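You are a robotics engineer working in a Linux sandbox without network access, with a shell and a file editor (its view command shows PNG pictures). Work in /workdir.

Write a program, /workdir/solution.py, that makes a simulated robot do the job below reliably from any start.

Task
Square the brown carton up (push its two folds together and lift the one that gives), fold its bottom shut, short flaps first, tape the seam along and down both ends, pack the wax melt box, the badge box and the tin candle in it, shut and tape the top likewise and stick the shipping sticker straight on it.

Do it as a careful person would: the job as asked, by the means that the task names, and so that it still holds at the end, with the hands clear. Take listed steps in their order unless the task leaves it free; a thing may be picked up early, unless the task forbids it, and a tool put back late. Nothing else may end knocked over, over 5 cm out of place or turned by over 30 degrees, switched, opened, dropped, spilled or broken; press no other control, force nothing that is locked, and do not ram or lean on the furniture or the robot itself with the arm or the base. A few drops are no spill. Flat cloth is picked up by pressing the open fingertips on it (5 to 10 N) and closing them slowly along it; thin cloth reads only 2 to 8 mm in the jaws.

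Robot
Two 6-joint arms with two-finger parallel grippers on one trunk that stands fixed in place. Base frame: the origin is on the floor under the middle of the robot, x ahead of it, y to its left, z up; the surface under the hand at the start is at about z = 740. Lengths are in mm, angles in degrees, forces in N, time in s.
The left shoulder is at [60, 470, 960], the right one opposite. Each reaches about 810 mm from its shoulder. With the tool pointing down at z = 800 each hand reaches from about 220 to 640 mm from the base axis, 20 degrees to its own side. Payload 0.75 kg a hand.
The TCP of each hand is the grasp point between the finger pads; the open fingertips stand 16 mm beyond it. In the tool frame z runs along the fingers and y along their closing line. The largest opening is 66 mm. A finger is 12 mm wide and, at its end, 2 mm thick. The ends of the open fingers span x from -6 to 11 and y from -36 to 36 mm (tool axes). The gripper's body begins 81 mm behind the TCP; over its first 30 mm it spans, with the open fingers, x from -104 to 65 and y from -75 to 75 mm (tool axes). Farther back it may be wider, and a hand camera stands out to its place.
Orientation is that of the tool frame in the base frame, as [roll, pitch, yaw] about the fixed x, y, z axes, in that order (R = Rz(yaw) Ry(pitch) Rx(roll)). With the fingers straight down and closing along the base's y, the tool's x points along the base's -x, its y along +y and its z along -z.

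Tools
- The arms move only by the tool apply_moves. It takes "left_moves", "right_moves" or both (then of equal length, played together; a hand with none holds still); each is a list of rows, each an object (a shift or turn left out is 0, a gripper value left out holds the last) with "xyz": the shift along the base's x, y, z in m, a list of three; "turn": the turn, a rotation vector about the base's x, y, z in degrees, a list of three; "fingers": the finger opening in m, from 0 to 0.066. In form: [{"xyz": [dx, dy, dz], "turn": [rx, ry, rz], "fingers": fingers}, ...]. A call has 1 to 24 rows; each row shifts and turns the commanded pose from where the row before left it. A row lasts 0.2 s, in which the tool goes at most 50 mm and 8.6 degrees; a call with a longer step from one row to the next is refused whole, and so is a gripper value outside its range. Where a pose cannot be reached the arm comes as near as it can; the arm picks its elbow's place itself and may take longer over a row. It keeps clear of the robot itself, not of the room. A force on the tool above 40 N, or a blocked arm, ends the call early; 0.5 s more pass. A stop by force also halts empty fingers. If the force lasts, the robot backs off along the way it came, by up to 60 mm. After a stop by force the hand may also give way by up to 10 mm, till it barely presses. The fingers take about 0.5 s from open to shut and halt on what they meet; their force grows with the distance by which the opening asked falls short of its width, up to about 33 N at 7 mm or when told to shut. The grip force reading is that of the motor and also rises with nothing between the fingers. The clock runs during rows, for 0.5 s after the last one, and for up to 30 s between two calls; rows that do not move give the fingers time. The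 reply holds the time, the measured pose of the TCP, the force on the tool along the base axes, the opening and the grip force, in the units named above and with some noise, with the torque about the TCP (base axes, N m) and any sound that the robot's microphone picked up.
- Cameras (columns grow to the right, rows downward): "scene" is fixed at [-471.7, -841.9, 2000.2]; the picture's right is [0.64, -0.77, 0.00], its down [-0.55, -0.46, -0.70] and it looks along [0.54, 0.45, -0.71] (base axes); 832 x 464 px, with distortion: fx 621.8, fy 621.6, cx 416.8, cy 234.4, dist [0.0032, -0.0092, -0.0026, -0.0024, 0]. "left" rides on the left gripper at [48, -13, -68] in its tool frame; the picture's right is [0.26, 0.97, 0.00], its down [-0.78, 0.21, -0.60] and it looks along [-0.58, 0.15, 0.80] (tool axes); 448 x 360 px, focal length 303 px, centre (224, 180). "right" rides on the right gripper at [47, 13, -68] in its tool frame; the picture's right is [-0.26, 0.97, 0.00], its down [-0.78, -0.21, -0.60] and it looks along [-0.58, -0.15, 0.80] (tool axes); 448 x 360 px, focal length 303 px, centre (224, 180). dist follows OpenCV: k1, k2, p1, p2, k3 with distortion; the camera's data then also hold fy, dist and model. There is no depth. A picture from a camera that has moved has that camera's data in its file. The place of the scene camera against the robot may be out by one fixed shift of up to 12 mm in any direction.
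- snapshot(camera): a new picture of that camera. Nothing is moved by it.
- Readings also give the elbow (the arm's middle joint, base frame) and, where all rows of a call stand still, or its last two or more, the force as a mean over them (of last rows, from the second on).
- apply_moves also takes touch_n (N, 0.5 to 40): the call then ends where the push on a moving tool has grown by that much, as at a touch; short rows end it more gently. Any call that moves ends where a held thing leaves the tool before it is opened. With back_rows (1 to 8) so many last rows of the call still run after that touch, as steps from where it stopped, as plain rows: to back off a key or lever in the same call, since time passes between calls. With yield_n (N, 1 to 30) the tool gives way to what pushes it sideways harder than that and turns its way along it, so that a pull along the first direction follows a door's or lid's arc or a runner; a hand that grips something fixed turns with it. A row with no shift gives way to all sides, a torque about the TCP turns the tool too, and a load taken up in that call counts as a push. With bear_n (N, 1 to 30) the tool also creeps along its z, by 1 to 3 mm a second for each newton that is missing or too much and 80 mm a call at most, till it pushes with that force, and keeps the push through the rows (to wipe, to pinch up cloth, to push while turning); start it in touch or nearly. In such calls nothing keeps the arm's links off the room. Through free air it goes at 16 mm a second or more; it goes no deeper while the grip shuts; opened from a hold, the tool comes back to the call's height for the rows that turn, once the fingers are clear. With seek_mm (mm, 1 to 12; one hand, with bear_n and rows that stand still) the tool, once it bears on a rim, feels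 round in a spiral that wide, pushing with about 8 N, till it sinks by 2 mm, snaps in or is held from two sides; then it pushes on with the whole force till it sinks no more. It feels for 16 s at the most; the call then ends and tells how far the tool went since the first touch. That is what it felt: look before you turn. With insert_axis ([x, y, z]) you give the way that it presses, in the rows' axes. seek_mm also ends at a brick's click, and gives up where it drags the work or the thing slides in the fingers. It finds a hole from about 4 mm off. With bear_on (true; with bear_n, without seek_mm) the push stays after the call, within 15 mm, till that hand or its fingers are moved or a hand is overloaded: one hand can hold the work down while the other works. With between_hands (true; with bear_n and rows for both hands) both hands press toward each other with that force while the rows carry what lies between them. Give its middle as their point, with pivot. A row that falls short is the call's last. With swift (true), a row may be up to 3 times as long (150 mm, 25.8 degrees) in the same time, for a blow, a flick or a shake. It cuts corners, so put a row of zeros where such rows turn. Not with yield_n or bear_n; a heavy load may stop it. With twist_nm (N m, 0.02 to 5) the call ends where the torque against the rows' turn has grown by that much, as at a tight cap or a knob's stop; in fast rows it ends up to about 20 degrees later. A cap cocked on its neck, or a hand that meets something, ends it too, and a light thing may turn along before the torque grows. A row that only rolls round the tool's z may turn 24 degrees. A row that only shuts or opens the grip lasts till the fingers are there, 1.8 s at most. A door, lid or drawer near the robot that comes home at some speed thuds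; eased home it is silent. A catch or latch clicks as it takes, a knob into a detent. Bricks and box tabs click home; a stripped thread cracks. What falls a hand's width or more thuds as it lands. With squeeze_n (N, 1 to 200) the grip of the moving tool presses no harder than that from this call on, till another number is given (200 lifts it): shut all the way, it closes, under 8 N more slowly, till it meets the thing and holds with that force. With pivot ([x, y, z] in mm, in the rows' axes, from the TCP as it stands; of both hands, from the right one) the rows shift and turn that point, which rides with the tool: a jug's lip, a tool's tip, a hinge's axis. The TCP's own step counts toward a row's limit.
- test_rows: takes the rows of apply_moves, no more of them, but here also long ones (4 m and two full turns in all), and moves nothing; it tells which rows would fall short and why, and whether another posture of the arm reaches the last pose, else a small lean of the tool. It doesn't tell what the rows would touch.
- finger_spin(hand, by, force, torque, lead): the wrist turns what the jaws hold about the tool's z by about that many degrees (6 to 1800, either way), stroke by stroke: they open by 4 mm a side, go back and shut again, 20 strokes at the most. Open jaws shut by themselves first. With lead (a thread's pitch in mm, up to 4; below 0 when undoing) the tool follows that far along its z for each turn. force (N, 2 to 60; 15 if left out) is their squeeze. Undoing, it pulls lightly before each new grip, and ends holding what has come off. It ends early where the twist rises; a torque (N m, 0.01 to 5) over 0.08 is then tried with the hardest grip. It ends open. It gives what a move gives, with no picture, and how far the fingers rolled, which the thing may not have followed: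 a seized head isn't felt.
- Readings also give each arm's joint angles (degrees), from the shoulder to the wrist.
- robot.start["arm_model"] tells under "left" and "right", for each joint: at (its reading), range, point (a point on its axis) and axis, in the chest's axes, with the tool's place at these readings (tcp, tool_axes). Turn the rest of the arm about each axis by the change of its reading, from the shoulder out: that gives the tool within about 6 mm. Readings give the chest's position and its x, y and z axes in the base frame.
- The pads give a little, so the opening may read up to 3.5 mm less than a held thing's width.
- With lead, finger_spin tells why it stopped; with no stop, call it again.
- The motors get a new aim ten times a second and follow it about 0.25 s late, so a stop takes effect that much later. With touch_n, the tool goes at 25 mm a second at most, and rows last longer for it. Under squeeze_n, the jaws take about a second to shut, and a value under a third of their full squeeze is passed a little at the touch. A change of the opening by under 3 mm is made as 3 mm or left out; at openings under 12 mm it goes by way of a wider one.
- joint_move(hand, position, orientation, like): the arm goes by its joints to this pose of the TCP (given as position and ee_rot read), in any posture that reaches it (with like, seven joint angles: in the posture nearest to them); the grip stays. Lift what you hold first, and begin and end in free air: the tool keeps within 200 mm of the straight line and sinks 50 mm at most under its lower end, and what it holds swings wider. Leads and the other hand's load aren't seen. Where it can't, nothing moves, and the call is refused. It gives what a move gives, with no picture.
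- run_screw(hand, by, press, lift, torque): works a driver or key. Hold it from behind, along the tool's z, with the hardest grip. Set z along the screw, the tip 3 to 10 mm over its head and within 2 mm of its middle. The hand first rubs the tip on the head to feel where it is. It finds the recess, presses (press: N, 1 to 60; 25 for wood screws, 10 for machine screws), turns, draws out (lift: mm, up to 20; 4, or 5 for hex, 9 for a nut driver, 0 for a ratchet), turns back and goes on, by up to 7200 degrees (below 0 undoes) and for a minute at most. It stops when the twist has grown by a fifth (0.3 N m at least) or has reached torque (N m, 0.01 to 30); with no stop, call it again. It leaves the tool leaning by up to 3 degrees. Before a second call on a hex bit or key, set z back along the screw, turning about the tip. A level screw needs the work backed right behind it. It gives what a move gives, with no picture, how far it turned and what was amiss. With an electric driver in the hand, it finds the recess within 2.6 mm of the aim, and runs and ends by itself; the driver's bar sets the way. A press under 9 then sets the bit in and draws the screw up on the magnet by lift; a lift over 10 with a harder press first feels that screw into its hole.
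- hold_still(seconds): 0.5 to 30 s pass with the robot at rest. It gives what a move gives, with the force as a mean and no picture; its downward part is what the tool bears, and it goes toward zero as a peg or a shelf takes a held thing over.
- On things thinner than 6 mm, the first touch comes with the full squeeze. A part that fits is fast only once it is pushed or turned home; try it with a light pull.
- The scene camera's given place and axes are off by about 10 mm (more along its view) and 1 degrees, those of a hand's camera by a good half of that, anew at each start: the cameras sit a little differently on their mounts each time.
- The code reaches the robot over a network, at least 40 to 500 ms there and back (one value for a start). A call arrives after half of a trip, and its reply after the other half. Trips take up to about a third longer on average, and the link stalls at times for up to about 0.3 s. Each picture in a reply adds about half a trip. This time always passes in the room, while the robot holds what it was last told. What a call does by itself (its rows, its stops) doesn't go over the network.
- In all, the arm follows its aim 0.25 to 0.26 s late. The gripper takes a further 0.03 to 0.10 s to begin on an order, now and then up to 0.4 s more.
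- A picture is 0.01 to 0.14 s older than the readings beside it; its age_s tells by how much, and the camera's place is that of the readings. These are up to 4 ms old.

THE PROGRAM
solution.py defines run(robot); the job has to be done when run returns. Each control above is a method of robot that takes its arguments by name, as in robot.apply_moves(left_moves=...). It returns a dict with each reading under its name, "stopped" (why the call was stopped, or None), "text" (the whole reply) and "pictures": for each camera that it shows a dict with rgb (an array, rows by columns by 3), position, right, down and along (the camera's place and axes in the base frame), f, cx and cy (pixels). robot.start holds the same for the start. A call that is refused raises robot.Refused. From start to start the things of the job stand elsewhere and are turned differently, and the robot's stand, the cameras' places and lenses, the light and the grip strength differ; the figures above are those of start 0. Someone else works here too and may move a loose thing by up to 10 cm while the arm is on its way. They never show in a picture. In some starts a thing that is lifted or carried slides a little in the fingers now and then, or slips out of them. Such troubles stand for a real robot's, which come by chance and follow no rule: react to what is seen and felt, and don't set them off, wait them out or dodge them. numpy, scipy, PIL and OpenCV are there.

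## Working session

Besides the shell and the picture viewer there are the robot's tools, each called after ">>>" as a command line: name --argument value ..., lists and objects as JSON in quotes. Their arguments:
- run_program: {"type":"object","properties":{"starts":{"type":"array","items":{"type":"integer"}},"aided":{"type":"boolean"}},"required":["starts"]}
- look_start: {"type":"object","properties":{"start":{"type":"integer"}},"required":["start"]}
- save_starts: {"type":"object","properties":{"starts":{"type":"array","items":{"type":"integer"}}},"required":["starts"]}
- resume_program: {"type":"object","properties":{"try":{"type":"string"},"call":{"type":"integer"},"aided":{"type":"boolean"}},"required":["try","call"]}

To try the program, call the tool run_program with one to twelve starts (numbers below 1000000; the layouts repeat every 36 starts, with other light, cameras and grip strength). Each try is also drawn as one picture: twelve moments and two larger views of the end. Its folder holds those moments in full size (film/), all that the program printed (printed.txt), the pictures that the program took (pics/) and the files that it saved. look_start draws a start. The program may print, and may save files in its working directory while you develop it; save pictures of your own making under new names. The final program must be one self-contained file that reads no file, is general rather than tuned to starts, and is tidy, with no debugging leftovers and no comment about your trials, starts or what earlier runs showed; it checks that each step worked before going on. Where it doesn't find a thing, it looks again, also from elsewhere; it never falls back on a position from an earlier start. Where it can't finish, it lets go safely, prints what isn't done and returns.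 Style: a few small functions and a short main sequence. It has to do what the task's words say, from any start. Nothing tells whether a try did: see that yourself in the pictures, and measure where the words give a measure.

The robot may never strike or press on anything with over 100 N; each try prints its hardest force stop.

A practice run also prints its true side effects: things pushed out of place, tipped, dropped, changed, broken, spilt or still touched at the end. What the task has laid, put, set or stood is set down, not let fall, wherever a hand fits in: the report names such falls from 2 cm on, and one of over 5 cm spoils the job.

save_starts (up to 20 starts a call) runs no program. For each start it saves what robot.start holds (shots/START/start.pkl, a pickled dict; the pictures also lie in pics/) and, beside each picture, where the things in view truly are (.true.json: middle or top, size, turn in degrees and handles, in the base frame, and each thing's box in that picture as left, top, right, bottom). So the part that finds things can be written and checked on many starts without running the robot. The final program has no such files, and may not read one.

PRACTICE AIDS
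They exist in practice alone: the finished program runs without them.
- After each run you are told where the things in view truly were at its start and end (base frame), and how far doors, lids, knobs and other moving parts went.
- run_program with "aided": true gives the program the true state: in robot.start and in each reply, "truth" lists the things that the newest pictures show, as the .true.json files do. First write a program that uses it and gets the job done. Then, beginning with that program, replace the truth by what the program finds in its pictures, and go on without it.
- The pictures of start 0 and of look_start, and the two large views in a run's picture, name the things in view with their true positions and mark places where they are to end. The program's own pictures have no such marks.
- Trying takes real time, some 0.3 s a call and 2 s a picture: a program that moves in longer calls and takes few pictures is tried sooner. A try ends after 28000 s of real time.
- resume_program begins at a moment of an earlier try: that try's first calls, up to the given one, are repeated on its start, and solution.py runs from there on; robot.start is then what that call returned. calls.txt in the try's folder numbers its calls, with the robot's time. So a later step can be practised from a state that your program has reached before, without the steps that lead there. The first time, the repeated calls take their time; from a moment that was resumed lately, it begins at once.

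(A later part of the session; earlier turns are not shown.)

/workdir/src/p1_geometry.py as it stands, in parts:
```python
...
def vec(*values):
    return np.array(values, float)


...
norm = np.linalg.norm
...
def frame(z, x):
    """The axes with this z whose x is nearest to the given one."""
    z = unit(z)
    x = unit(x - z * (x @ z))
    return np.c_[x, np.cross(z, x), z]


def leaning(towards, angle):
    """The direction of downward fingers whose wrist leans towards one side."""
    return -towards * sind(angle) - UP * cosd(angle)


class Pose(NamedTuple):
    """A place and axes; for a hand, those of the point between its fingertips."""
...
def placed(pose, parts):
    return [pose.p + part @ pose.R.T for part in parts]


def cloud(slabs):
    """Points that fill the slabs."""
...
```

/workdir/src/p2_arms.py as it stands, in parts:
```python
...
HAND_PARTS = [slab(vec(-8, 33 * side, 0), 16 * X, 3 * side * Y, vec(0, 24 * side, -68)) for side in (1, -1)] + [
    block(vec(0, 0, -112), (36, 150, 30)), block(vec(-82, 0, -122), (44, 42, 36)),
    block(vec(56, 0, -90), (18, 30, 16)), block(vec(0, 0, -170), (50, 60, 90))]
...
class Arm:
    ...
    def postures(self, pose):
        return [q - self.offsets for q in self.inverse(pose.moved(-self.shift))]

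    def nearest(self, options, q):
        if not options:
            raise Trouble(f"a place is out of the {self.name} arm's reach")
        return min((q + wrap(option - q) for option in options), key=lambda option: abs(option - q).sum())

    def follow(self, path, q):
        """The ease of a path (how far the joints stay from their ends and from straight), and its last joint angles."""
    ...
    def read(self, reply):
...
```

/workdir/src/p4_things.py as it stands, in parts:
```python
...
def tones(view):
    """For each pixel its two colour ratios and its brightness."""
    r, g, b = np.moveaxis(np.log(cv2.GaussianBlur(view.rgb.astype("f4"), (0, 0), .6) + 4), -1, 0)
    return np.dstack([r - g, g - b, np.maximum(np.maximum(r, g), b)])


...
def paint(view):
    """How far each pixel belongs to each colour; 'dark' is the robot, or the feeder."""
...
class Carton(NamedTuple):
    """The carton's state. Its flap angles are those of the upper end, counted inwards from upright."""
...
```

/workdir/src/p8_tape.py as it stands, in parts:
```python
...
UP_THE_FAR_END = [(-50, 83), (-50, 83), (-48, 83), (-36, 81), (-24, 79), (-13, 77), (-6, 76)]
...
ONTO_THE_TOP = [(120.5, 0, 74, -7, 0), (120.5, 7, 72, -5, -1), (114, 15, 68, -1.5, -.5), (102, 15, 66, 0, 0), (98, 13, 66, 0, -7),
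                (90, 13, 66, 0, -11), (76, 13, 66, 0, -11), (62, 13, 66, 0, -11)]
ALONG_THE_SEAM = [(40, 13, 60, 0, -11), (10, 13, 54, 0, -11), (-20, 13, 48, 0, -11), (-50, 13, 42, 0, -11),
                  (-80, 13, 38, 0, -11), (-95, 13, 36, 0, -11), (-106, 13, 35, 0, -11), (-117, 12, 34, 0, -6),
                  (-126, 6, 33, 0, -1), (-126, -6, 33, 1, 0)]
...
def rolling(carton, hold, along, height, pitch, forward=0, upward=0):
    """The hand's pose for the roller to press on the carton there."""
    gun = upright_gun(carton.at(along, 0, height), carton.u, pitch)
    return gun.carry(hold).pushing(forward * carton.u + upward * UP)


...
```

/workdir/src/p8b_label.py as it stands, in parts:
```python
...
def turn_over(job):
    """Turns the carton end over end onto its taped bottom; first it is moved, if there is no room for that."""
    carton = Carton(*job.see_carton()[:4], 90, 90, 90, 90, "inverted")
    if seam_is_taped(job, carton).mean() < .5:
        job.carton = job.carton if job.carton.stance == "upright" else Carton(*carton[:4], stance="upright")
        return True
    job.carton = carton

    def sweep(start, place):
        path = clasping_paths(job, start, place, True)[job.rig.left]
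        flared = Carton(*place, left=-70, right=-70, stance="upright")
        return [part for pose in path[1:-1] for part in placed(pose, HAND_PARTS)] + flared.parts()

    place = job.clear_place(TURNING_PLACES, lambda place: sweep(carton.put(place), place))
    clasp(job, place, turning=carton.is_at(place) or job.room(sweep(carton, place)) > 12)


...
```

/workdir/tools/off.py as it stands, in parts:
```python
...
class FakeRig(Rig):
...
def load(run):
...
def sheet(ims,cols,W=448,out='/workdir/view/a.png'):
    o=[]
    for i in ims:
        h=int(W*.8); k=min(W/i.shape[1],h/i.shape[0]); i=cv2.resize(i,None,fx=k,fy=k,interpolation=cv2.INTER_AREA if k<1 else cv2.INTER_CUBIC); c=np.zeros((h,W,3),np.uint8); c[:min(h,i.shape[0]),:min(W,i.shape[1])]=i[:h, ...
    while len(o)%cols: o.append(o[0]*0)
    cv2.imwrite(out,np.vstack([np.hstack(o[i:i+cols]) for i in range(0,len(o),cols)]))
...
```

View /workdir/view/a.png

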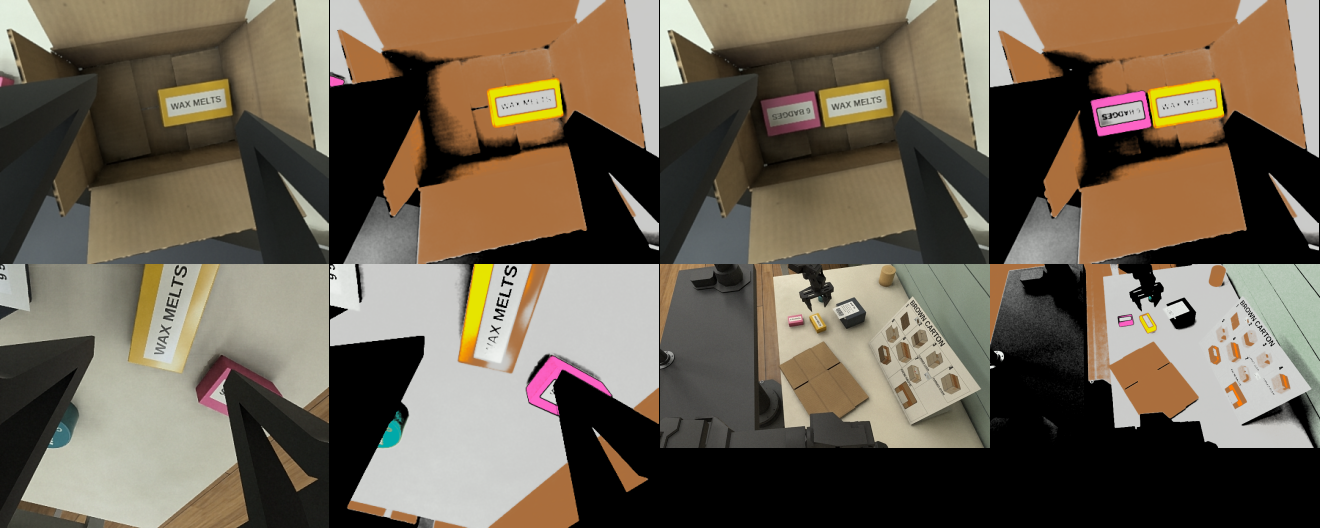

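```bash
cd /workdir; cat > /tmp/a.py <<'EOF'
exec(open('/workdir/tools/off.py').read())
np.set_printoptions(precision=2)
rig,V,T=load('085_start15')
v=[v for v in V if v.n==81][0]; t=tones(v)-rig.table_tones[v.arm]
for x,y in [(190,100),(205,40),(200,135),(230,138),(245,135),(252,110),(262,80),(275,50),(285,20),(187,120)]: print(x,y,t[y,x],end='; ')
print()
# card tones over many views
for run in ('085_start0','085_start15','085_start3','085_start33'):
    rig,V,T=load(run); P=[]
    for v in V[20:90:4]:
        L=paint(v); m=cv2.erode(np.uint8(L['card']>.6),np.ones((9,9)))>0; t=tones(v)-rig.table_tones[v.arm]; P.append(t[m][::20])
    P=np.vstack(P); print(run,np.percentile(P[:,:2],[1,10,50,90,99],axis=0).T, 'cream share',np.mean(norm(P[:,:2]-(.08,.44),axis=1)<norm(P[:,:2]-(.17,.23),axis=1)))
EOF
python3 /tmp/a.py; W=170 tools/st 085_start8 stand '.' | head -32 | cut -c1-170
```

```text
190 100 [ 0.17  0.69 -0.09]; 205 40 [ 0.2   1.03 -0.15]; 200 135 [0.11 0.33 0.03]; 230 138 [-0.01  0.04  0.09]; 245 135 [0.03 0.13 0.09]; 252 110 [0.08 0.25 0.06]; 262 80 [0.04 0.15 0.07]; 275 50 [0.05 0.14 0.07]; 285 20 [0.09 0.25 0.02]; 187 120 [ 0.15  0.55 -0.04]; 
085_start0 [[0.14 0.16 0.18 0.22 0.25]
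 [0.12 0.15 0.22 0.32 0.36]] cream share 0.003402854006586169
085_start15 [[0.13 0.16 0.18 0.22 0.24]
 [0.12 0.17 0.24 0.28 0.35]] cream share 0.007454033460327978
085_start3 [[0.14 0.16 0.18 0.24 0.26]
 [0.17 0.22 0.24 0.32 0.36]] cream share 0.00375184242261825
085_start33 [[0.14 0.16 0.17 0.22 0.24]
 [0.13 0.2  0.24 0.31 0.34]] cream share 0.001892353032418179
==== stand call 194 real 969 sim 312.8
[195] jump l 339 222 1032 q 42 2 91 -1 87 -75
[196] enter l 198.3 -210.2 976.7 e -3.5 0.7 -3.5 F 0 4 1 P 0 0 0  op 60.0 q 89 39 74 -96 35 44
## [198] check_carton lying 334.6 -280.4 -89.6 93.0 flaps 0 0 0 0 q 0.92 | true 333.2 -281.0 818.8 az -89.9 uz 0.00 vz -0.00 th 92 ft=0 fb=0 rt=0 rb=0 bt=0 bb=0 lt=0 lb=0
[199] stand_on_end l 201.1 -212.5 912.6 e -0.7 -1.5 2.4 F 0 -1 1 P 0 0 0  op 60.0 q 89 46 75 -108 36 58
[200] stand_on_end l 237.1 -251.1 894.4 e 2.9 1.8 -0.8 F -1 5 2 P 0 0 0  op 42.0 q 85 56 58 -101 31 48
[201] take_hold l 237.7 -255.4 908.0 e 3.6 -2.6 12.8 F 1 -1 7 P 0 0 0  op 4.1 q 85 56 57 -102 31 46
[202] stand_on_end l 395.0 -67.7 1041.6 e -9.1 -12.8 53.6 F 1 -6 18 P 0 0 0  op 2.6 q 55 20 81 26 24 -20
[203] stand_on_end l 408.6 -53.3 978.5 e 4.6 1.6 11.5 F 2 -1 6 P 0 0 0  op 2.3 q 53 24 85 30 22 -23
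[204] stand_on_end l 407.2 -52.1 971.5 e 3.1 2.8 4.5 F 0 0 5 P 0 0 0  op 28.4 q 53 24 85 30 23 -22
[205] stand_on_end l 406.3 -50.3 1024.9 e 2.2 4.6 -2.1 F -1 -1 -2 P 0 0 0  op 28.4 q 53 22 79 21 32 -13
[206] leave l 342.0 223.4 1029.7 e 2.0 3.4 -0.3 F 2 -1 0 P 0 0 0  op 66.1 q 23 -20 129 51 43 -59
[207] jump l 342 178 1074 q 39 -9 100 14 64 -77
[209] jump r 336 -361 1067 q -9 5 105 50 113 -5
## [211] see_carton inverted 368.0 -99.4 -74.2 89.9 flaps -6 -5 14 4 q 0.28 | true 369.0 -92.5 883.8 az -66.2 uz -0.00 vz -0.95 th 88 fb=0 rt=0 rb=0 bt=-39 bb=-2 lt=0 lb=
## [211] see_carton lying 404.1 -156.7 4.5 94.5 flaps 0 0 0 0 q 0.18 | true 369.0 -92.5 883.8 az -66.2 uz -0.00 vz -0.95 th 88 fb=0 rt=0 rb=0 bt=-39 bb=-2 lt=0 lb=-1
[212] jump l 281 176 1074 q 57 -23 115 -10 52 -55
[214] jump r 276 -362 1065 q -13 -12 120 47 107 -18
## [216] see_carton inverted 363.1 -101.8 -67.4 79.1 flaps -19 -8 12 5 q 0.34 | true 369.0 -92.6 883.8 az -66.2 uz -0.00 vz -0.95 th 88 ft=1 fb=0 rt=0 rb=0 bt=-39 bb=-2 l
## [216] see_carton inverted 379.0 -137.1 -66.1 96.1 flaps -11 -28 13 27 q 0.13 | true 369.0 -92.6 883.8 az -66.2 uz -0.00 vz -0.95 th 88 ft=1 fb=0 rt=0 rb=0 bt=-39 bb=-2
[217] jump l 405 179 1075 q 29 10 76 23 86 -80
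[219] jump r 395 -361 1070 q -10 17 96 61 115 28
## [221] see_carton inverted 373.6 -98.5 -73.0 89.1 flaps -9 -8 17 4 q 0.29 | true 369.0 -92.6 883.8 az -66.2 uz -0.00 vz -0.95 th 88 ft=1 fb=0 rt=0 rb=0 bt=-39 bb=-2 lt=
## [221] see_carton lying 401.3 -162.3 9.9 101.2 flaps 0 0 0 0 q 0.16 | true 369.0 -92.6 883.8 az -66.2 uz -0.00 vz -0.95 th 88 ft=1 fb=0 rt=0 rb=0 bt=-39 bb=-2 lt=0 lb=-
## TROUBLE the carton is not in a state that is recognised
[222] strive l 341.1 220.6 1031.0 e 1.1 0.6 1.0 F 4 -2 1 P 0 0 0  op 66.1 q 28 -4 102 24 75 -86
[223] strive l 340.9 220.8 1030.2 e 0.9 0.8 0.2 F 3 -2 2 P 0 0 0  op 66.1 q 28 -4 102 24 75 -86
[224] strive r 359.6 -399.1 1032.7 e -0.4 0.9 2.7 F 3 1 2 P 0 0 0  op 66.1 q 15 -11 103 -4 87 51
[225] strive r 359.9 -400.1 1032.6 e -0.1 -0.1 2.6 F 2 0 2 P 0 0 0  op 66.1 q 15 -10 103 -4 87 51
[226] jump l 342 177 1065 q 39 -8 100 14 65 -77
[228] jump r 336 -360 1067 q -9 5 106 50 113 -5
## [230] see_carton inverted 368.3 -99.5 -74.0 89.0 flaps -6 -8 15 5 q 0.28 | true 369.0 -92.5 883.8 az -66.2 uz -0.00 vz -0.95 th 88 fb=0 rt=0 rb=0 bt=-39 bb=-2 lt=0 lb=
```

```bash
cd /workdir; W=200 tools/st 085_start3 tape_bottom '##|!' | grep -v "heard: rip" | cut -c1-200 | head -50; echo; W=220 tools/st 085_start24 tape_bottom '##|!' | head -16
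```

```text
## taped False
## [276] find tape gun 424.0 -644.6 6.0 9.2 | true ([420.0, -647.0, 769.0], 6.0, 0)
## [280] grasp_gun tape gun 421.5 -645.8 6.4 9.1 | true ([420.0, -647.0, 769.0], 6.0, 0)
! heard: thud
## [289] check_carton inverted 381.3 -111.0 -3.5 87.2 flaps 13 88 55 88 q 0.66 | true 380.8 -112.6 866.2 az -3.5 uz -0.00 vz -1.00 th 87 fb=53 rb=89 bt=2 bb=53 lt=0 lb=89
## TROUBLE the tape gun has slipped in the fingers
## hold: roller nominal 134.8 1.9 -21.2 fit 134.8 1.9 -21.2 raw  [np.float64(0.11)] true ('127.7 -15.7 -116.8', '-2.3 -2.8 -3.8')
! stopped in row 4 (right hand): the held thing left the tool; the commanded pose is now the measured one
## TROUBLE a move was stopped: stopped in row 4 (right hand): the held thing left the tool; the commanded pose is now the measured one
## [322] see_carton inverted 381.5 -111.6 -3.2 86.9 flaps 52 88 53 88 q 0.87 | true 380.9 -112.6 866.3 az -3.5 uz -0.00 vz -1.00 th 87 ft=0 fb=53 rb=89 bt=2 bb=53 lt=0 lb=89
## taped False
## [325] find tape gun 400.7 -498.3 102.5 0.0 7.3 | true ([399.0, -502.0, 767.0], 103.0, 176)
! stopped in row 16 (right hand): the held thing left the tool; the commanded pose is now the measured one
## TROUBLE a move was stopped: stopped in row 16 (right hand): the held thing left the tool; the commanded pose is now the measured one
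## [342] find tape gun 508.9 -675.7 86.2 0.3 7.8 | true ([507.0, -677.0, 769.0], 86.0, 0)
## [346] grasp_gun tape gun 509.5 -679.1 85.7 7.6 | true ([507.0, -677.0, 769.0], 86.0, 0)
## [356] find tape gun 425.8 -645.4 6.1 8.9 | true ([423.0, -647.0, 769.0], 6.0, 0)
## [360] grasp_gun tape gun 424.3 -646.1 6.7 9.1 | true ([423.0, -647.0, 769.0], 6.0, 0)
## [369] check_carton inverted 381.4 -111.0 -3.3 87.1 flaps 54 88 53 88 q 0.80 | true 380.8 -112.6 866.2 az -3.5 uz -0.00 vz -1.00 th 87 fb=53 rb=89 bt=2 bb=53 lt=0 lb=89
## hold: roller nominal 136.6 3.2 -19.0 fit 136.7 10.6 -20.2 raw  [np.float64(0.81)] true ('136.0 19.0 -20.2', '1.1 4.5 -0.3')
! heard: snap, rip
! heard: snap
## [437] see_carton inverted 382.1 -111.2 -3.3 86.8 flaps 90 90 90 90 q 0.85 | true 380.9 -111.6 866.3 az -3.5 uz -0.00 vz -1.00 th 87 ft=0 fb=90 rb=90 bt=2 bb=90 lt=0 lb=90
## shows 11111111111111 77777777777777
## shows 000 000
## taped False
## [442] find tape gun 430.7 -646.9 6.5 9.0 | true ([429.0, -649.0, 769.0], 6.0, 0)
## [446] grasp_gun tape gun 429.9 -648.8 6.8 9.1 | true ([429.0, -649.0, 769.0], 6.0, 0)
## [455] check_carton inverted 381.6 -110.6 -3.3 87.1 flaps 90 90 90 90 q 0.75 | true 380.8 -111.6 866.2 az -3.5 uz -0.00 vz -1.00 th 87 fb=90 rb=90 bt=2 bb=90 lt=0 lb=90
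## hold: roller nominal 133.2 2.9 -20.0 fit 133.6 9.8 -24.0 raw  [np.float64(0.79)] true ('133.6 13.6 -21.5', '-1.7 3.9 -0.0')
! heard: snap
## TROUBLE the tape gun has slipped in the fingers

## taped False
## [308] find tape gun 421.6 -643.5 5.6 8.0 | true ([423.0, -645.0, 769.0], 6.0, 0)
## [312] grasp_gun tape gun 419.4 -646.4 6.0 8.7 | true ([423.0, -645.0, 769.0], 6.0, 0)
## [321] check_carton inverted 381.4 -116.3 -2.8 87.4 flaps 56 88 55 88 q 0.93 | true 380.5 -115.9 866.3 az -4.1 uz 0.00 vz -1.00 th 87 ft=1 fb=51 rt=0 rb=90 bb=52 lt=0 lb=90
## hold: roller nominal 135.2 -1.3 -23.9 fit 135.9 4.9 -30.4 raw  [np.float64(0.85)] true ('136.0 12.2 -24.6', '-0.6 3.4 0.5')
! heard: rip
! heard: rip
! heard: rip
! heard: rip
! heard: rip
! heard: rip
! heard: rip, rip
! heard: rip
! heard: rip, rip
! heard: rip, rip
! heard: rip
```

```bash
cd /workdir; for s in 0 3 24 16 33; do echo "-- $s"; tools/rl 085_start$s tape_bottom near; done; for s in 16 33; do echo "-- $s top"; tools/rl 085_start$s tape_top near; done; grep -h "## hold" runs/085_start*/log.txt | cut -c10-160 | sed 's/np.float64//'
```

```text
-- 0
 == False
 | -97,0 P0 M-.14 | -109,0 P0 M-.08 | -119,7 P0 M.18 | -129,1 P0 M.34 | -126,-6 P1 M.30 <R> | -112,-15 P9 M.89 | -111,-21 P9 M.87 | -111,-30 P9 M.83 | -111,-39 P9 M.93 | -110,-48 P9 M.78 | -109,-54 P9 M.86 | -108,-53 P6 M.49 | -111,-52 P6 M.47 | -115,-51 P6 M.60 | -118,-50 P6 M.61 | -120,-47 P6 M.71 | -124,-46 P6 M.70 | -128,-44 P6 M.89 | -129,-42 P6 M1.00 op23.2 <snap> == False
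 | -96,8 P0 M-.30 <R> | -109,7 P0 M-.24 | -123,2 P0 M.31 | -129,5 P0 M.32 | -125,-4 P1 M.33 <R> | -112,-10 P9 M.73 | -111,-17 P9 M.87 | -111,-27 P9 M.81 | -110,-36 P9 M.83 | -110,-43 P9 M.77 | -108,-51 P9 M.82 | -107,-51 P6 M.39 <snap> | -108,-50 P6 M.45 == True

-- 3
 == False
 !e held thing left the tool; th == False
 !e held thing left the tool; th | -106,10 P0 M-.29 | -121,6 P0 M.30 | -129,4 P0 M.34 | -126,-5 P1 M.30 | -109,-10 P9 M.79 | -108,-17 P11 M.87 | -106,-26 P12 M.87 op23.3 <snapR> | -102,-35 P13 M.97 op23.7 | -101,-45 P13 M.96 op23.7 | -98,-47 P13 M.79 op24.1 <snap> == False
 | -104,10 P0 M-.40 | -121,5 P0 M.30 | -129,4 P0 M.27 | -125,-5 P1 M.32 <R> | -108,-9 P9 M.76 | -108,-18 P9 M.70 | -107,-26 P9 M.77 | -107,-36 P9 M.73 | -107,-44 P9 M.69 | -106,-50 P9 M.79 | -106,-49 P6 M.36 | -107,-48 P6 M.35 | -110,-47 P6 M.53 | -113,-46 P6 M.53 | -117,-45 P6 M.63 | -119,-43 P6 M.68 | -123,-42 P6 M.82 | -125,-40 P6 M.91 op23.3 <snap>
-- 24
 == False
 | -105,6 P0 M-.36 | -122,-2 P0 M.31 | -128,-1 P0 M.36 | -126,-8 P1 M.30 | -108,-13 P9 M.60 | -107,-20 P11 M.74 | -104,-26 P12 M.74 | -101,-36 P13 M.76 op23.2 | -99,-47 P13 M.79 op23.5 | -96,-52 P13 M.80 op23.8 | -103,-50 P6 M.29 op23.8 | -101,-49 P6 M.23 op23.8 | -102,-50 P6 M.26 op23.8 | -107,-51 P6 M.39 op23.8 | -107,-46 P6 M.34 op23.8 | -114,-48 P6 M.51 op23.8 | -118,-46 P6 M.72 op23.5 | -120,-44 P6 M.78 op23.8 <snapthud | stopped in row 15 (right hand): the held thing left the tool; the commanded pose is now the measured one> == False
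 == False

-- 16
 == False
 | -104,9 P0 M-.38 | -122,3 P0 M.32 | -129,4 P0 M.30 | -126,-6 P1 M.25 <R> | -111,-12 P9 M.82 | -111,-19 P9 M.72 | -111,-28 P9 M.76 <R> | -111,-38 P9 M.83 | -111,-46 P9 M.84 | -111,-53 P9 M.85 | -110,-51 P6 M.52 | -110,-52 P6 M.52 <snap> | -112,-51 P6 M.54 == True

-- 33
 == False
 | -106,9 P0 M-.39 | -124,2 P0 M.28 | -130,5 P0 M.26 | -129,-5 P1 M.32 <R> | -113,-11 P9 M.90 | -112,-17 P9 M.86 | -112,-28 P9 M.83 <R> | -112,-37 P9 M.84 | -112,-45 P9 M.85 | -111,-52 P9 M.90 | -111,-53 P6 M.56 <snap> | -111,-51 P6 M.57 == True

-- 16 top
 == False
 | -96,10 P0 M-.17 | -116,3 P0 M.25 | -122,3 P0 M.30 | -129,4 P0 M.34 | -125,-6 P1 M.32 <R> | -109,-13 P9 M.83 | -106,-18 P9 M.88 | -106,-29 P9 M.85 | -106,-38 P9 M.84 | -106,-46 P9 M.78 <snapR> | -105,-52 P9 M.83 <snap> == True

-- 33 top
 == False
 | -98,9 P0 M-.17 | -116,2 P0 M.28 | -124,3 P0 M.29 | -130,5 P0 M.31 | -126,-5 P1 M.29 <R> | -111,-11 P9 M.91 | -110,-16 P9 M.87 | -110,-27 P9 M.97 <R> | -109,-38 P9 M.89 <snapR> | -109,-46 P9 M.89 | -108,-51 P9 M.94 <snap> == True

: roller nominal 134.3 2.6 -21.0 fit 135.0 11.9 -27.6 raw  [(0.85)] true ('135.7 15.6 -28.4', '-0.1 4.8 -1.2')
: roller nominal 135.0 1.7 -24.0 fit 135.4 -3.8 -27.4 raw  [(0.82)] true ('137.8 1.3 -27.0', '0.1 -4.0 -0.6')
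: roller nominal 134.7 2.0 -22.1 fit 134.9 8.3 -23.6 raw  [(0.83)] true ('135.9 8.7 -20.6', '-2.1 4.1 0.3')
: roller nominal 134.5 -0.6 -23.9 fit 134.7 5.7 -25.9 raw  [(0.85)] true ('137.3 3.4 -23.9', '-1.3 3.4 0.7')
: roller nominal 135.2 -1.3 -23.9 fit 135.9 4.9 -30.4 raw  [(0.85)] true ('136.0 12.2 -24.6', '-0.6 3.4 0.5')
: roller nominal 134.8 1.9 -21.2 fit 134.8 1.9 -21.2 raw  [(0.11)] true ('127.7 -15.7 -116.8', '-2.3 -2.8 -3.8')
: roller nominal 136.6 3.2 -19.0 fit 136.7 10.6 -20.2 raw  [(0.81)] true ('136.0 19.0 -20.2', '1.1 4.5 -0.3')
: roller nominal 133.2 2.9 -20.0 fit 133.6 9.8 -24.0 raw  [(0.79)] true ('133.6 13.6 -21.5', '-1.7 3.9 -0.0')
: roller nominal 132.4 3.3 -22.4 fit 132.5 7.6 -23.0 raw  [(0.79)] true ('133.0 7.7 -21.8', '-1.4 1.9 0.3')
: roller nominal 140.2 -1.5 -19.0 fit 140.5 5.3 -21.2 raw  [(0.84)] true ('141.2 6.8 -18.8', '0.6 2.8 0.3')
```

```bash
cd /workdir; grep -n -B7 -A14 "held thing left" runs/085_start24/log.txt | head -40 | cut -c1-190;  echo; grep -B3 -A5 "heard: thud" runs/085_start3/log.txt | head -12 | cut -c1-170; grep -c "thud" runs/085_start*/log.txt
```

```text
401-[370] strive r 225.0 -90.3 1180.2 e -2.5 -1.4 -3.2 F 0 0 -6 P 0 0 0 Mz 0.19 roller -141 1 58 op 22.4 q 47 -20 133 122 52 34
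402-[371] strive l 386.5 -59.5 921.3 e 6.2 -0.1 0.4 F -3 2 2 P 0 0 0  op 66.1 q 48 34 79 54 40 98
403-[372] strive l 386.5 -59.7 921.4 e 6.2 -0.4 0.4 F -2 2 3 P 0 0 0  op 66.1 q 48 34 79 54 40 98
404-[373] strive l 387.7 -14.5 960.1 e 4.9 -0.8 0.2 F 3 -3 -1 P 0 0 0  op 66.1 q 44 25 86 53 44 97
405-[374] strive l 387.0 -13.5 997.7 e 4.2 0.2 -2.2 F 0 0 -3 P 0 0 0  op 66.1 q 44 23 82 47 48 104
406-[375] strive l 344.8 219.8 1033.4 e 4.8 -0.2 3.4 F 3 -1 1 P 0 0 0  op 66.1 q 17 -9 117 52 66 81
407-[376] strive l 344.2 220.5 1032.9 e 4.2 0.5 2.9 F 3 -1 1 P 0 0 0  op 66.1 q 17 -9 117 51 66 82
408:      ! heard: snap, thud | stopped in row 15 (right hand): the held thing left the tool; the commanded pose is now the measured one
409:  ## TROUBLE a move was stopped: stopped in row 15 (right hand): the held thing left the tool; the commanded pose is now the measured one
410-[377] strive r 534.5 -286.5 1187.2 e -0.0 -0.0 -0.0 F -4 0 0 P 0 0 0 Mz 0.01 roller 155 -171 65 op 0.0 q 0 6 103 107 68 54
411-[378] strive r 536.6 -287.4 1107.1 e 1.4 -1.7 5.3 F 0 -1 1 P 0 0 0 Mz 0.01 roller 153 -169 -15 op 0.0 q 0 13 111 113 73 40
412-[379] strive r 445.9 -544.8 987.7 e 2.0 -0.9 0.1 F -1 0 1 P 0 0 0 Mz 0.04 roller 82 -432 -135 op 0.0 q -43 20 133 102 94 13
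413-[380] strive r 437.6 -556.9 977.3 e 1.9 -1.5 0.4 F -1 2 1 P 0 0 0 Mz 0.01 roller 94 -484 -139 op 0.0 q -46 23 124 87 96 10
414-[381] strive r 429.7 -569.1 959.8 e 2.2 -2.0 1.1 F -1 2 1 P 0 0 0 Mz 0.01 roller 111 -529 -143 op 0.0 q -47 26 114 74 98 7
415-[382] strive r 422.3 -580.9 935.8 e 3.2 -1.9 1.7 F -2 2 1 P 0 0 0 Mz 0.01 roller 133 -564 -147 op 0.0 q -47 30 105 63 99 1
416-[383] strive r 414.3 -592.3 905.9 e 3.6 -1.1 2.0 F -3 2 2 P 0 0 0 Mz 0.00 roller 156 -592 -150 op 0.0 q -46 33 98 52 99 -6
417-[384] strive r 405.9 -605.0 878.8 e 3.6 -1.4 1.4 F -2 1 2 P 0 0 0 Mz 0.03 roller 179 -609 -148 op 0.0 q -44 34 93 41 97 -13
418-[385] strive r 397.4 -616.7 848.2 e 3.4 -0.3 -0.5 F -1 1 1 P 0 0 0 Mz -0.00 roller 200 -613 -148 op 0.0 q -41 35 92 31 92 -20
419-[386] strive r 391.1 -630.4 820.8 e 5.2 -1.1 1.0 F 3 -2 0 P 0 0 0 Mz -0.00 roller 218 -610 -144 op 0.0 q -38 34 93 22 84 -26
420-[387] strive r 382.9 -643.9 793.5 e 5.0 -1.3 1.1 F 3 -2 -1 P 0 0 0 Mz -0.02 roller 229 -597 -143 op 0.0 q -35 32 97 12 74 -32
421-[388] strive r 374.6 -657.7 769.6 e 4.5 -1.7 1.5 F 3 -2 -2 P 0 0 0 Mz -0.01 roller 232 -578 -144 op 0.0 q -33 30 103 3 61 -34
422-[389] strive r 367.5 -672.0 749.6 e 5.0 -2.5 0.6 F 2 -1 -1 P 0 0 0 Mz 0.02 roller 229 -554 -147 op 0.0 q -30 29 111 -9 47 -33
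423-[390] release_gun r 367.2 -672.0 749.7 e 4.7 -2.6 0.7 F 2 -1 -1 P 0 0 0  op 49.6 q -30 28 111 -9 47 -33

[281] grasp_gun r 371.8 -668.9 801.5 e 1.1 -0.3 2.5 F 1 -1 2 P 0 0 0  op 50.0 q -29 25 106 -7 61 -29
[282] grasp_gun r 370.7 -669.9 747.7 e 0.0 -1.3 -1.3 F 0 1 1 P 0 0 0  op 50.0 q -29 32 106 -8 53 -27
[283] take_hold r 370.9 -670.1 747.2 e 0.2 -1.5 -1.8 F 1 -1 6 P 0 0 0  op 21.8 q -29 32 106 -8 53 -27
      ! heard: thud
[286] tape r 531.0 -98.2 1094.5 e -1.5 1.6 -1.4 F -5 -2 -4 P 0 0 0 Mz 0.12 roller 135 2 -21 op 21.8 q 18 34 80 110 77 57
[287] jump l 396 -35 1133 q 58 12 100 17 -22 92
  ## [289] check_carton inverted 381.3 -111.0 -3.5 87.2 flaps 13 88 55 88 q 0.66 (0s) | true 380.8 -112.6 866.2 az -3.5 uz -0.00 vz -1.00 th 87 fb=53 rb=89 bt=2 bb=53 lt=
  ## TROUBLE the tape gun has slipped in the fingers
  ## hold: roller nominal 134.8 1.9 -21.2 fit 134.8 1.9 -21.2 raw  [np.float64(0.11)] true ('127.7 -15.7 -116.8', '-2.3 -2.8 -3.8')
runs/085_start0/log.txt:0
runs/085_start15/log.txt:0
runs/085_start16/log.txt:0
runs/085_start24/log.txt:1
runs/085_start3/log.txt:1
runs/085_start33/log.txt:0
runs/085_start8/log.txt:0
```

```bash
cd /workdir; cat > /tmp/a.py <<'EOF'
exec(open('/workdir/tools/off.py').read())
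ims=[]
for run in ('085_start0','085_start3','085_start16','085_start33','085_start24'):
    rig,V,T=load(run)
    for v in V:
        if v.by.startswith('is_taped'):
            im=v.rgb[40:320,60:410,::-1].copy(); cv2.putText(im,f'{run[9:]} {v.n}',(3,20),0,.7,(0,255,255),2); ims.append(im)
sheet(ims,5,270)
EOF
python3 /tmp/a.py; for s in 0 3 24; do grep -h "## shows" runs/085_start$s/log.txt | head -5 | tr '\n' ' '; echo; done
```

```text
  ## shows 00000000001111 00000000017767   ## shows 11111111111111 66666666667677   ## shows 111 764   ## shows 11111111111111 66666666667677   ## shows 11111111111111 66666666666666 
  ## shows 11111111111111 77777777777777   ## shows 000 000 
  ## shows 11111111111111 65666666655555   ## shows 000 000   ## shows 11111111111111 65666666655555   ## shows 000 000   ## shows 11111111111111 65666666655555 
```

View /workdir/view/a.png

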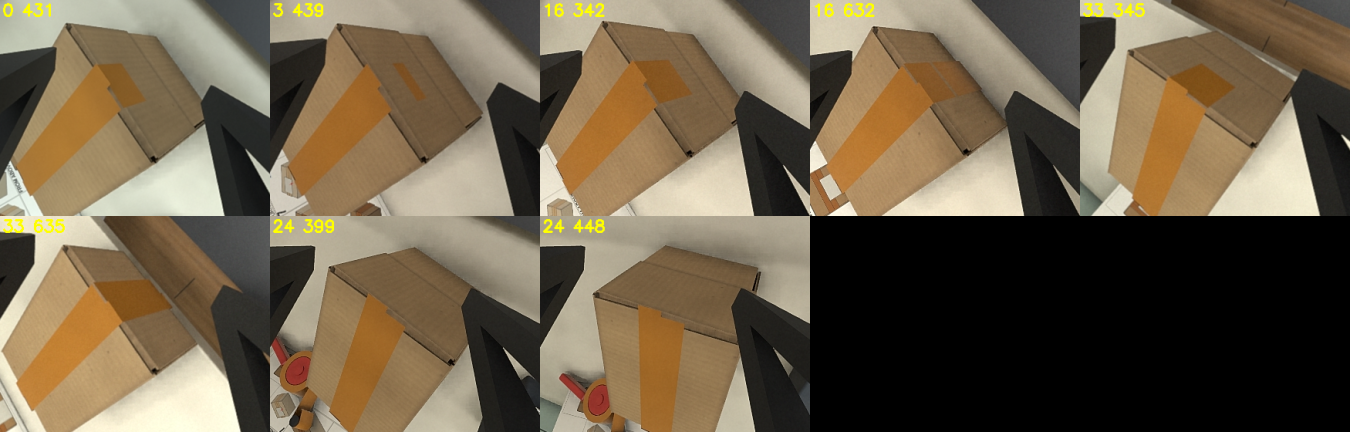

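```bash
cd /workdir; tools/rl 085_start0 tape_bottom | head -3 | cut -c1-1100; tools/rl 085_start24 tape_bottom | sed -n 2p | cut -c1-800;  tools/rl 085_start3 tape_bottom | sed -n 3p | cut -c1-800
```

```text
 == False
 | 116,-55 P-9 M-.67 | 112,-55 P-11 M-.77 | 110,-55 P-12 M-.82 <R> | 106,-44 P-13 M-.78 <R> | 105,-31 P-13 M-.79 | 104,-20 P-13 M-.78 <R> | 104,-12 P-13 M-.73 | 104,-6 P-7 M-.13 | 109,4 P-5 M-.04 | 109,11 P-1 M.18 | 102,14 P0 M.23 <R> | 107,11 P0 M-.32 | 110,5 P0 M-.61 | 100,2 P0 M-.83 | 78,7 P0 M-.48 <R> | 45,5 P0 M-.27 <RR> | 9,3 P0 M-.16 | -22,1 P0 M-.11 | -52,0 P0 M-.09 <snap> | -82,0 P0 M-.10 | -97,0 P0 M-.14 | -109,0 P0 M-.08 | -119,7 P0 M.18 | -129,1 P0 M.34 | -126,-6 P1 M.30 <R> | -112,-15 P9 M.89 | -111,-21 P9 M.87 | -111,-30 P9 M.83 | -111,-39 P9 M.93 | -110,-48 P9 M.78 | -109,-54 P9 M.86 | -108,-53 P6 M.49 | -111,-52 P6 M.47 | -115,-51 P6 M.60 | -118,-50 P6 M.61 | -120,-47 P6 M.71 | -124,-46 P6 M.70 | -128,-44 P6 M.89 | -129,-42 P6 M1.00 op23.2 <snap> == False
 | 113,-52 P-9 M-.71 | 110,-53 P-11 M-.70 | 108,-52 P-12 M-.72 <R> | 105,-41 P-13 M-.76 <R> | 103,-29 P-13 M-.72 <R> | 103,-17 P-13 M-.68 | 103,-10 P-13 M-.69 | 104,0 P-7 M-.14 | 108,6 P-5 M-.10 | 107,13 P-1 M.18 | 101,15 P0 M.18 <R> | 99,12 P0 M-.02 | 98,12 P0 M-.33 | 82,12 P0 M-.37 <R> | 69,12 P0 M-.31 <RR> | 44,11 P0 M-.35 <R> | 13,11 P0 M-.34 <RR> | -19,10 P0 M-.35 <RR> | -50,9 P0 M-.29 <R> | -82,9 P0 M-.30 <R> | -96,8 P0 M-.30 <R> | -109,7 P0 M-.24 | -123,2 P0 M.31 | -129,5 P0 M.32 | -125,-4 P1 M.33 <R> | -112,-10 P9 M.73 | -111,-17 P9 M.87 | -111,-27 P9 M.81 | -110,-36 P9 M.83 | -110,-43 P9 M.77 | -108,-51 P9 M.82 | -107,-51 P6 M.39 <snap> | -108,-50 P6 M.45 == True
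 <R> | 110,-54 P-9 M-.65 | 107,-54 P-9 M-.62 | 107,-53 P-9 M-.55 <R> | 106,-40 P-9 M-.55 | 106,-30 P-9 M-.50 | 106,-18 P-9 M-.51 | 106,-10 P-9 M-.47 | 103,-2 P-7 M-.15 | 105,6 P-5 M-.03 | 106,12 P-1 M.21 | 101,14 P0 M.26 | 98,9 P0 M.00 <R> | 94,8 P0 M-.28 <R> | 81,8 P0 M-.31 <R> | 66,8 P0 M-.25 <R> | 44,8 P0 M-.32 <RR> | 11,7 P0 M-.36 <R> | -19,7 P0 M-.26 <RR> | -50,7 P0 M-.37 <RR> | -80,7 P0 M-.36 <R> | -94,7 P0 M-.38 | -105,6 P0 M-.36 | -122,-2 P0 M.31 | -128,-1 P0 M.36 | -126,-8 P1 M.30 | -108,-13 P9 M.60 | -107,-20 P11 M.74 | -104,-26 P12 M.74 | -101,-36 P13 M.76 op23.2 | -99,-47 P13 M.79 op23.5 | -96,-52 P13 M.80 op23.8 | -103,-50 P6 M.29 op23.8 | -101,-49 P6 M.23 op23.8 | -102,-50 P6 M.26 op23.8 | -107,-51 P6 M.39 op23.8 | -107,-46 P6 M.34 op23.8 | -114,-48 P6 M.51 op23.8 | -118,-46 
 !e held thing left the tool; th | 115,-53 P-9 M-.63 | 110,-53 P-11 M-.68 | 108,-53 P-12 M-.73 <R> | 105,-41 P-13 M-.72 <R> | 104,-30 P-13 M-.68 <R> | 104,-17 P-13 M-.68 | 104,-10 P-13 M-.67 | 105,0 P-7 M-.13 | 110,5 P-5 M-.06 | 109,13 P-1 M.20 | 101,15 P0 M.25 <R> | 102,14 P0 M-.05 | 100,13 P0 M-.48 | 93,12 P0 M-.63 <R> | 71,12 P0 M-.39 <R> | 46,11 P0 M-.46 <R> | 14,11 P0 M-.36 <RR> | -16,11 P0 M-.36 <RR> | -50,10 P0 M-.29 <R> | -79,10 P0 M-.35 <R> | -94,10 P0 M-.32 <R> | -106,10 P0 M-.29 | -121,6 P0 M.30 | -129,4 P0 M.34 | -126,-5 P1 M.30 | -109,-10 P9 M.79 | -108,-17 P11 M.87 | -106,-26 P12 M.87 op23.3 <snapR> | -102,-35 P13 M.97 op23.7 | -101,-45 P13 M.96 op23.7 | -98,-47 P13 M.79 op24.1 <snap> == False
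```

```bash
cd /workdir; cat tools/x4.py; ls runs | grep -E "^08[34]"; cat tools/x7.py | head -60; grep -h "## cap\|## slant" runs/083*/log.txt | head -30 | cut -c1-260
```

```text
exec(open('/workdir/tools/off.py').read())
rig=FakeRig(); arm=rig.right
def steps(near,along):
    return [(120.5,h,p) for h,p in UP_THE_FAR_END]+[s[:3] for s in ONTO_THE_TOP]+[(s[0],s[1],max(s[2],near)) for s in ALONG_THE_SEAM]+[(-120.5,h,near) for h,p in DOWN_THE_NEAR_END]+[(-120.5,-51,p) for p in (50,70)]
for stance in ('inverted','upright'):
  for slant in (0,20,-15):
    hold=Pose(GUN_GRASP.p,frame(leaning(-X,slant),-X))
    for place in [(372,-110,-3),(372,-170,-3),(372,-110,4),(385,-110,-3),(385,-110,4),(360,-110,-10)]:
      for near in (35,):
        c=Carton(*place,stance=stance); P=[rolling(c,hold,*s) for s in steps(near,0)]
        q=[q for q in arm.postures(P[0]) if q[4]>0]
        if not q: print(stance,slant,place,'unreach'); continue
        q=q[0]; Q=[]
        for p in P: q=arm.nearest(arm.postures(p),q); Q.append(q)
        Q=np.array(Q); r=[norm((p.p-216*p.R[:,2]-arm.shoulder)[:2]) for p in P]
        print(stance[:3],slant,place,near,'min',Q.min(0).round(),'max',Q.max(0).round(),'wrist r',round(min(r)),round(max(r)))
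083_start24
083_start33
084_start24
def run(robot):
    job=begin(robot); rig=job.rig; arm=rig.right
    find_everything(job); job.repeat(slide_gun,GUN_PARKING); log('==== page')
    look(rig,rig.left,vec(380,-100,1000),vec(420,-620,880))
    go=Rig.go
    def stepwise(s,a,*path,**k):
        if len(path)<8: return go(s,a,*path,**k)
        for p in path:
            go(s,a,p,**k); t=s.view(rig.left).truth.get('red tape gun')
            if t:
                h=vec(*t['handles'][0]); d=unit(t['centre']-h); log('  ## gun',t['centre'],t['yaw'],t['tilt'],'dir',I(100*d),'pinch-handle along',I([(a.pose.p-h)@d,norm(np.cross(a.pose.p-h,d))]),'hand',I(100*a.pose.R[:,2]))
    Rig.go=stepwise
    try: turn_gun_over(job)
    except Trouble: rig.view(rig.left)
    log('==== end',robot and job.rig.robot.last['time'])
```

```bash
cd /workdir; ls tools; sed -n '/^==== /,$p' runs/083_start33/log.txt | grep -E "====|Mz|##" | awk '{ if ($0 ~ /Mz/) { for(i=1;i<=NF;i++){ if($i=="Mz") m=$(i+1); if($i=="op") o=$(i+1); if($i=="P") p=$(i+1)","$(i+2)","$(i+3)}; printf "%s:%s/%s ", p,m,o } else print "\n" substr($0,1,110) }' | cut -c1-700 | head -30
```

```text
base.py
base_old.py
bd
cal1.py
cal2.py
colstat.py
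crop.py
dev.py
dry
e1.py
e10.py
e11.py
e12.py
e13.py
e14.py
e15.py
e16.py
e17.py
e18.py
e19.py
e2.py
e20.py
e21.py
e22.py
e23.py
e24.py
e25.py
e26.py
e27.py
e28.py
e29.py
e3.py
e30.py
e31.py
e32.py
e33.py
e34.py
e35.py
e36.py
e37.py
e38.py
e39.py
e4.py
e40.py
e41.py
e42.py
e43.py
e44.py
e45.py
e46.py
e47.py
e48.py
e49.py
e5.py
e50.py
e51.py
e52.py
e53.py
e54.py
e55.py
e6.py
e7.py
e8.py
e9.py
ed.py
fric.py
fric2.py
kfit.py
layouts.py
lg
mk
mk_h.py
mock.py
mock_extra.py
mock_far.py
mockall
o2.py
off.py
ortho.py
rl
sheet.py
show.py
st
tp.py
vis.py
why.py
x1.py
x2.py
x3.py
x4.py
x5.py
x6.py
x7.py
x8.py
x9.py

==== slant 15

  ## [43] find tape gun 488.5 -415.0 11.2 9.0 | true ([483.0, -416.0, 769.0], 10.0, 0)

  ## [47] grasp_gun tape gun 487.7 -413.7 11.2 9.2 | true ([483.0, -416.0, 769.0], 10.0, 0)

  ## [57] find tape gun 427.1 -645.0 5.9 8.9 | true ([421.0, -646.0, 769.0], 5.0, 0)

  ## [61] grasp_gun tape gun 427.2 -646.2 5.4 9.3 | true ([421.0, -646.0, 769.0], 5.0, 0)

  ##  lying roller err (gun axes) -3.4 -2.3 1.1 turn -0.2 -0.2 -1.2
0,0,0:0.26/21.6 
  ##  up roller err (gun axes) -0.3 -1.2 -4.6 turn -0.2 2.1 0.0
0,0,0:0.23/21.6 0,0,0:0.21/21.6 0,0,-3:0.07/21.6 0,0,-6:-0.16/21.6 0,0,-9:-0.38/21.6 
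  ##  push 9 roller err (gun axes) -0.5 -1.0 -6.0 turn -0.9 2.6 -0.0
0,0,-12:-0.48/21.6 0,0,-15:-0.60/21.6 0,0,-18:-0.66/21.6 
  ##  push 18 roller err (gun axes) 0.2 4.4 -5.6 turn -0.0 2.3 1.6
0,0,-21:-0.77/21.9 0,0,-24:-0.93/22.1 
  ##  0: M-0.22 h12 op21.6 | 3: M-0.08 h12 op21.6 | 6: M0.16 h12 op21.6 | 9: M0.39 h12 op21.6 | 12: M0.51 h11 
0,0,0:0.27/21.6 
  ##  after roller err (gun axes) 0.0 0.8 -5.0 turn -0.2 2.4 0.5
0,0,0:0.13/21.6 0,0,0:0.20/21.6 0,0,0:0.22/21.6 0,0,0:0.21/21.6 0,0,0:0.27/21.6 0,0,0:0.22/21.6 0,0,0:0.10/21.6 0,0,0:0.05/21.6 0,0,0:0.05/21.6 0,0,0:0.13/21.6 0,0,0:0.03/21.6 
==== slant 0

  ## [100] find tape gun 434.2 -647.0 5.6 9.0 | true ([428.0, -648.0, 769.0], 5.0, 0)

  ## [104] grasp_gun tape gun 435.1 -646.5 6.5 9.4 | true ([428.0, -648.0, 769.0], 5.0, 0)

  ##  lying roller err (gun axes) -10.3 -2.0 -0.1 turn 0.2 0.1 -1.2
```

```bash
cd /workdir; cat > /tmp/x.py <<'EOF'
exec(open('/workdir/tools/off.py').read())
rig=FakeRig(); arm=rig.right
def low(P):
    H=[cloud(placed(p,HAND_PARTS)) for p in P]; return min(np.maximum(h[:,0]-178,h[:,2]-845).min() for h in H)
for stance in ('inverted','upright'):
  for slant,gx in ((13,-53),(0,-50),(-20,-45),(-35,-40),(-50,-38)):
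    hold=Pose(vec(gx,-17,-20),frame(leaning(X,slant),-X))
    for near in (10,22,33):
        c=Carton(372,-110,-3,stance=stance)
        S=[(120.5,h,p) for h,p in UP_THE_FAR_END]+[s[:3] for s in ONTO_THE_TOP]+[s[:3] for s in ALONG_THE_SEAM]+[(-120.5,-12,(near+33)/2)]+[(-120.5,h,near) for h in (-12,-30,-52)]+[(-120.5,-51,p) for p in (35,50,70)]
        P=[rolling(c,hold,*s) for s in S]; out=[]
        for q in arm.postures(P[0]):
            Q=[]
            for p in P: q=arm.nearest(arm.postures(p),q); Q.append(q)
            Q=np.array(Q); e=arm.follow(P,Q[0])[0]
            out.append((e,Q))
        e,Q=max(out,key=lambda o:o[0]); r=[norm((p.p-216*p.R[:,2]-arm.shoulder)[:2]) for p in P]
        print(stance[:3],slant,near,'ease',round(e),'min',np.int32(Q.min(0)),'max',np.int32(Q.max(0)),'r',round(min(r)),round(max(r)),'plat',round(low(P)),'wrist',np.int32(P[-4].p-216*P[-4].R[:,2]))
EOF
python3 /tmp/x.py
```

```text
inv 13 10 ease 18 min [ 20 -10  89 110  62 -77] max [ 76  33 155 156  86  45] r 189 467 plat 7 wrist [ 104 -286  925]
inv 13 22 ease 22 min [ 20 -10  89 110  62 -61] max [ 72  33 154 152  81  45] r 192 467 plat 39 wrist [ 119 -287  952]
inv 13 33 ease 25 min [ 20 -10  89 110  62 -46] max [ 68  33 153 148  79  45] r 196 467 plat 66 wrist [ 137 -288  974]
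inv 0 10 ease -9 min [ 20 -19  89  99  42 -81] max [ 90  27 156 183  82  54] r 180 460 plat 11 wrist [  58 -289  932]
inv 0 22 ease -3 min [ 20 -19  89  99  42 -67] max [ 84  27 156 177  71  54] r 180 460 plat 48 wrist [  76 -290  969]
inv 0 33 ease 5 min [ 20 -19  89  99  42 -51] max [ 79  27 155 169  69  54] r 181 460 plat 80 wrist [  99 -291  999]
inv -20 10 ease -58 min [  21  -24   83   74   12 -101] max [109  22 151 233  75  75] r 193 457 plat 16 wrist [  -8 -273  944]
inv -20 22 ease -58 min [  21  -24   83   74   12 -101] max [103  22 151 233  60  75] r 193 457 plat 59 wrist [  13 -274  995]
inv -20 33 ease -58 min [  21  -24   83   74   12 -101] max [ 96  22 150 233  59  75] r 193 457 plat 97 wrist [  42 -275 1036]
inv -35 10 ease -83 min [  25  -22   75 -146  -16   89] max [116  21 142  53  75 298] r 219 464 plat 19 wrist [ -51 -244  952]
inv -35 22 ease -80 min [  25  -22   75 -146  -16   89] max [111  21 143  53  61 298] r 219 464 plat 67 wrist [ -26 -246 1012]
inv -35 33 ease -76 min [  25  -22   75 -146  -16   89] max [105  21 142  53  58 298] r 219 464 plat 108 wrist [   5 -247 1061]
inv -50 10 ease -72 min [ 29 -17  63 -93  32 113] max [119  24 131  32  79 247] r 257 479 plat 23 wrist [ -88 -204  959]
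inv -50 22 ease -66 min [ 29 -17  63 -89  32 113] max [114  24 132  32  68 240] r 257 479 plat 74 wrist [ -61 -206 1027]
inv -50 33 ease -57 min [ 29 -17  63 -82  32 113] max [109  24 131  32  66 232] r 257 479 plat 115 wrist [ -25 -208 1082]
upr 13 10 ease 18 min [ 20   7  90 112  80 -84] max [ 76  41 153 156 101  37] r 189 467 plat -67 wrist [ 104 -286  851]
upr 13 22 ease 22 min [ 20   7  90 112  80 -70] max [ 72  41 153 153  98  37] r 192 467 plat -34 wrist [ 119 -287  879]
upr 13 33 ease 24 min [ 20   7  90 112  80 -56] max [ 68  41 153 150  95  37] r 196 467 plat -5 wrist [ 137 -288  901]
upr 0 10 ease -8 min [ 20  -2  92 104  62 -79] max [ 90  39 156 183 100  43] r 180 460 plat -62 wrist [  58 -289  859]
upr 0 22 ease -3 min [ 20  -2  92 104  62 -68] max [ 84  34 156 177  92  43] r 180 460 plat -25 wrist [  76 -290  896]
upr 0 33 ease 3 min [ 20  -2  92 104  62 -56] max [ 79  34 156 171  84  43] r 181 460 plat 7 wrist [  99 -291  925]
upr -20 10 ease -47 min [ 21 -13  90  83  29 -84] max [109  34 153 222  88  61] r 193 457 plat -57 wrist [  -8 -273  871]
upr -20 22 ease -43 min [ 21 -13  90  83  29 -80] max [103  27 153 217  76  61] r 193 457 plat -14 wrist [  13 -274  922]
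upr -20 33 ease -41 min [ 21 -13  90  83  29 -79] max [ 96  27 153 216  63  61] r 193 457 plat 24 wrist [  42 -275  963]
upr -35 10 ease -1 min [ 25 -14  84  15 -81  43] max [116  33 146 102  52 117] r 219 464 plat -54 wrist [ -51 -244  879]
upr -35 22 ease -1 min [ 25 -14  84  15 -68  43] max [111  25 146 102  52 117] r 219 464 plat -7 wrist [ -26 -246  938]
upr -35 33 ease -1 min [ 25 -14  84  15 -54  43] max [105  25 146 102  52 117] r 219 464 plat 35 wrist [   5 -247  987]
upr -50 10 ease -85 min [ 29 -12  75 -95  18 104] max [119  34 136  36  80 259] r 257 479 plat -50 wrist [ -88 -204  886]
upr -50 22 ease -82 min [ 29 -12  75 -95  18 104] max [114  26 136  36  68 257] r 257 479 plat 1 wrist [ -61 -206  953]
upr -50 33 ease -77 min [ 29 -12  75 -93  18 104] max [109  26 136  36  57 251] r 257 479 plat 41 wrist [ -25 -208 1009]
```

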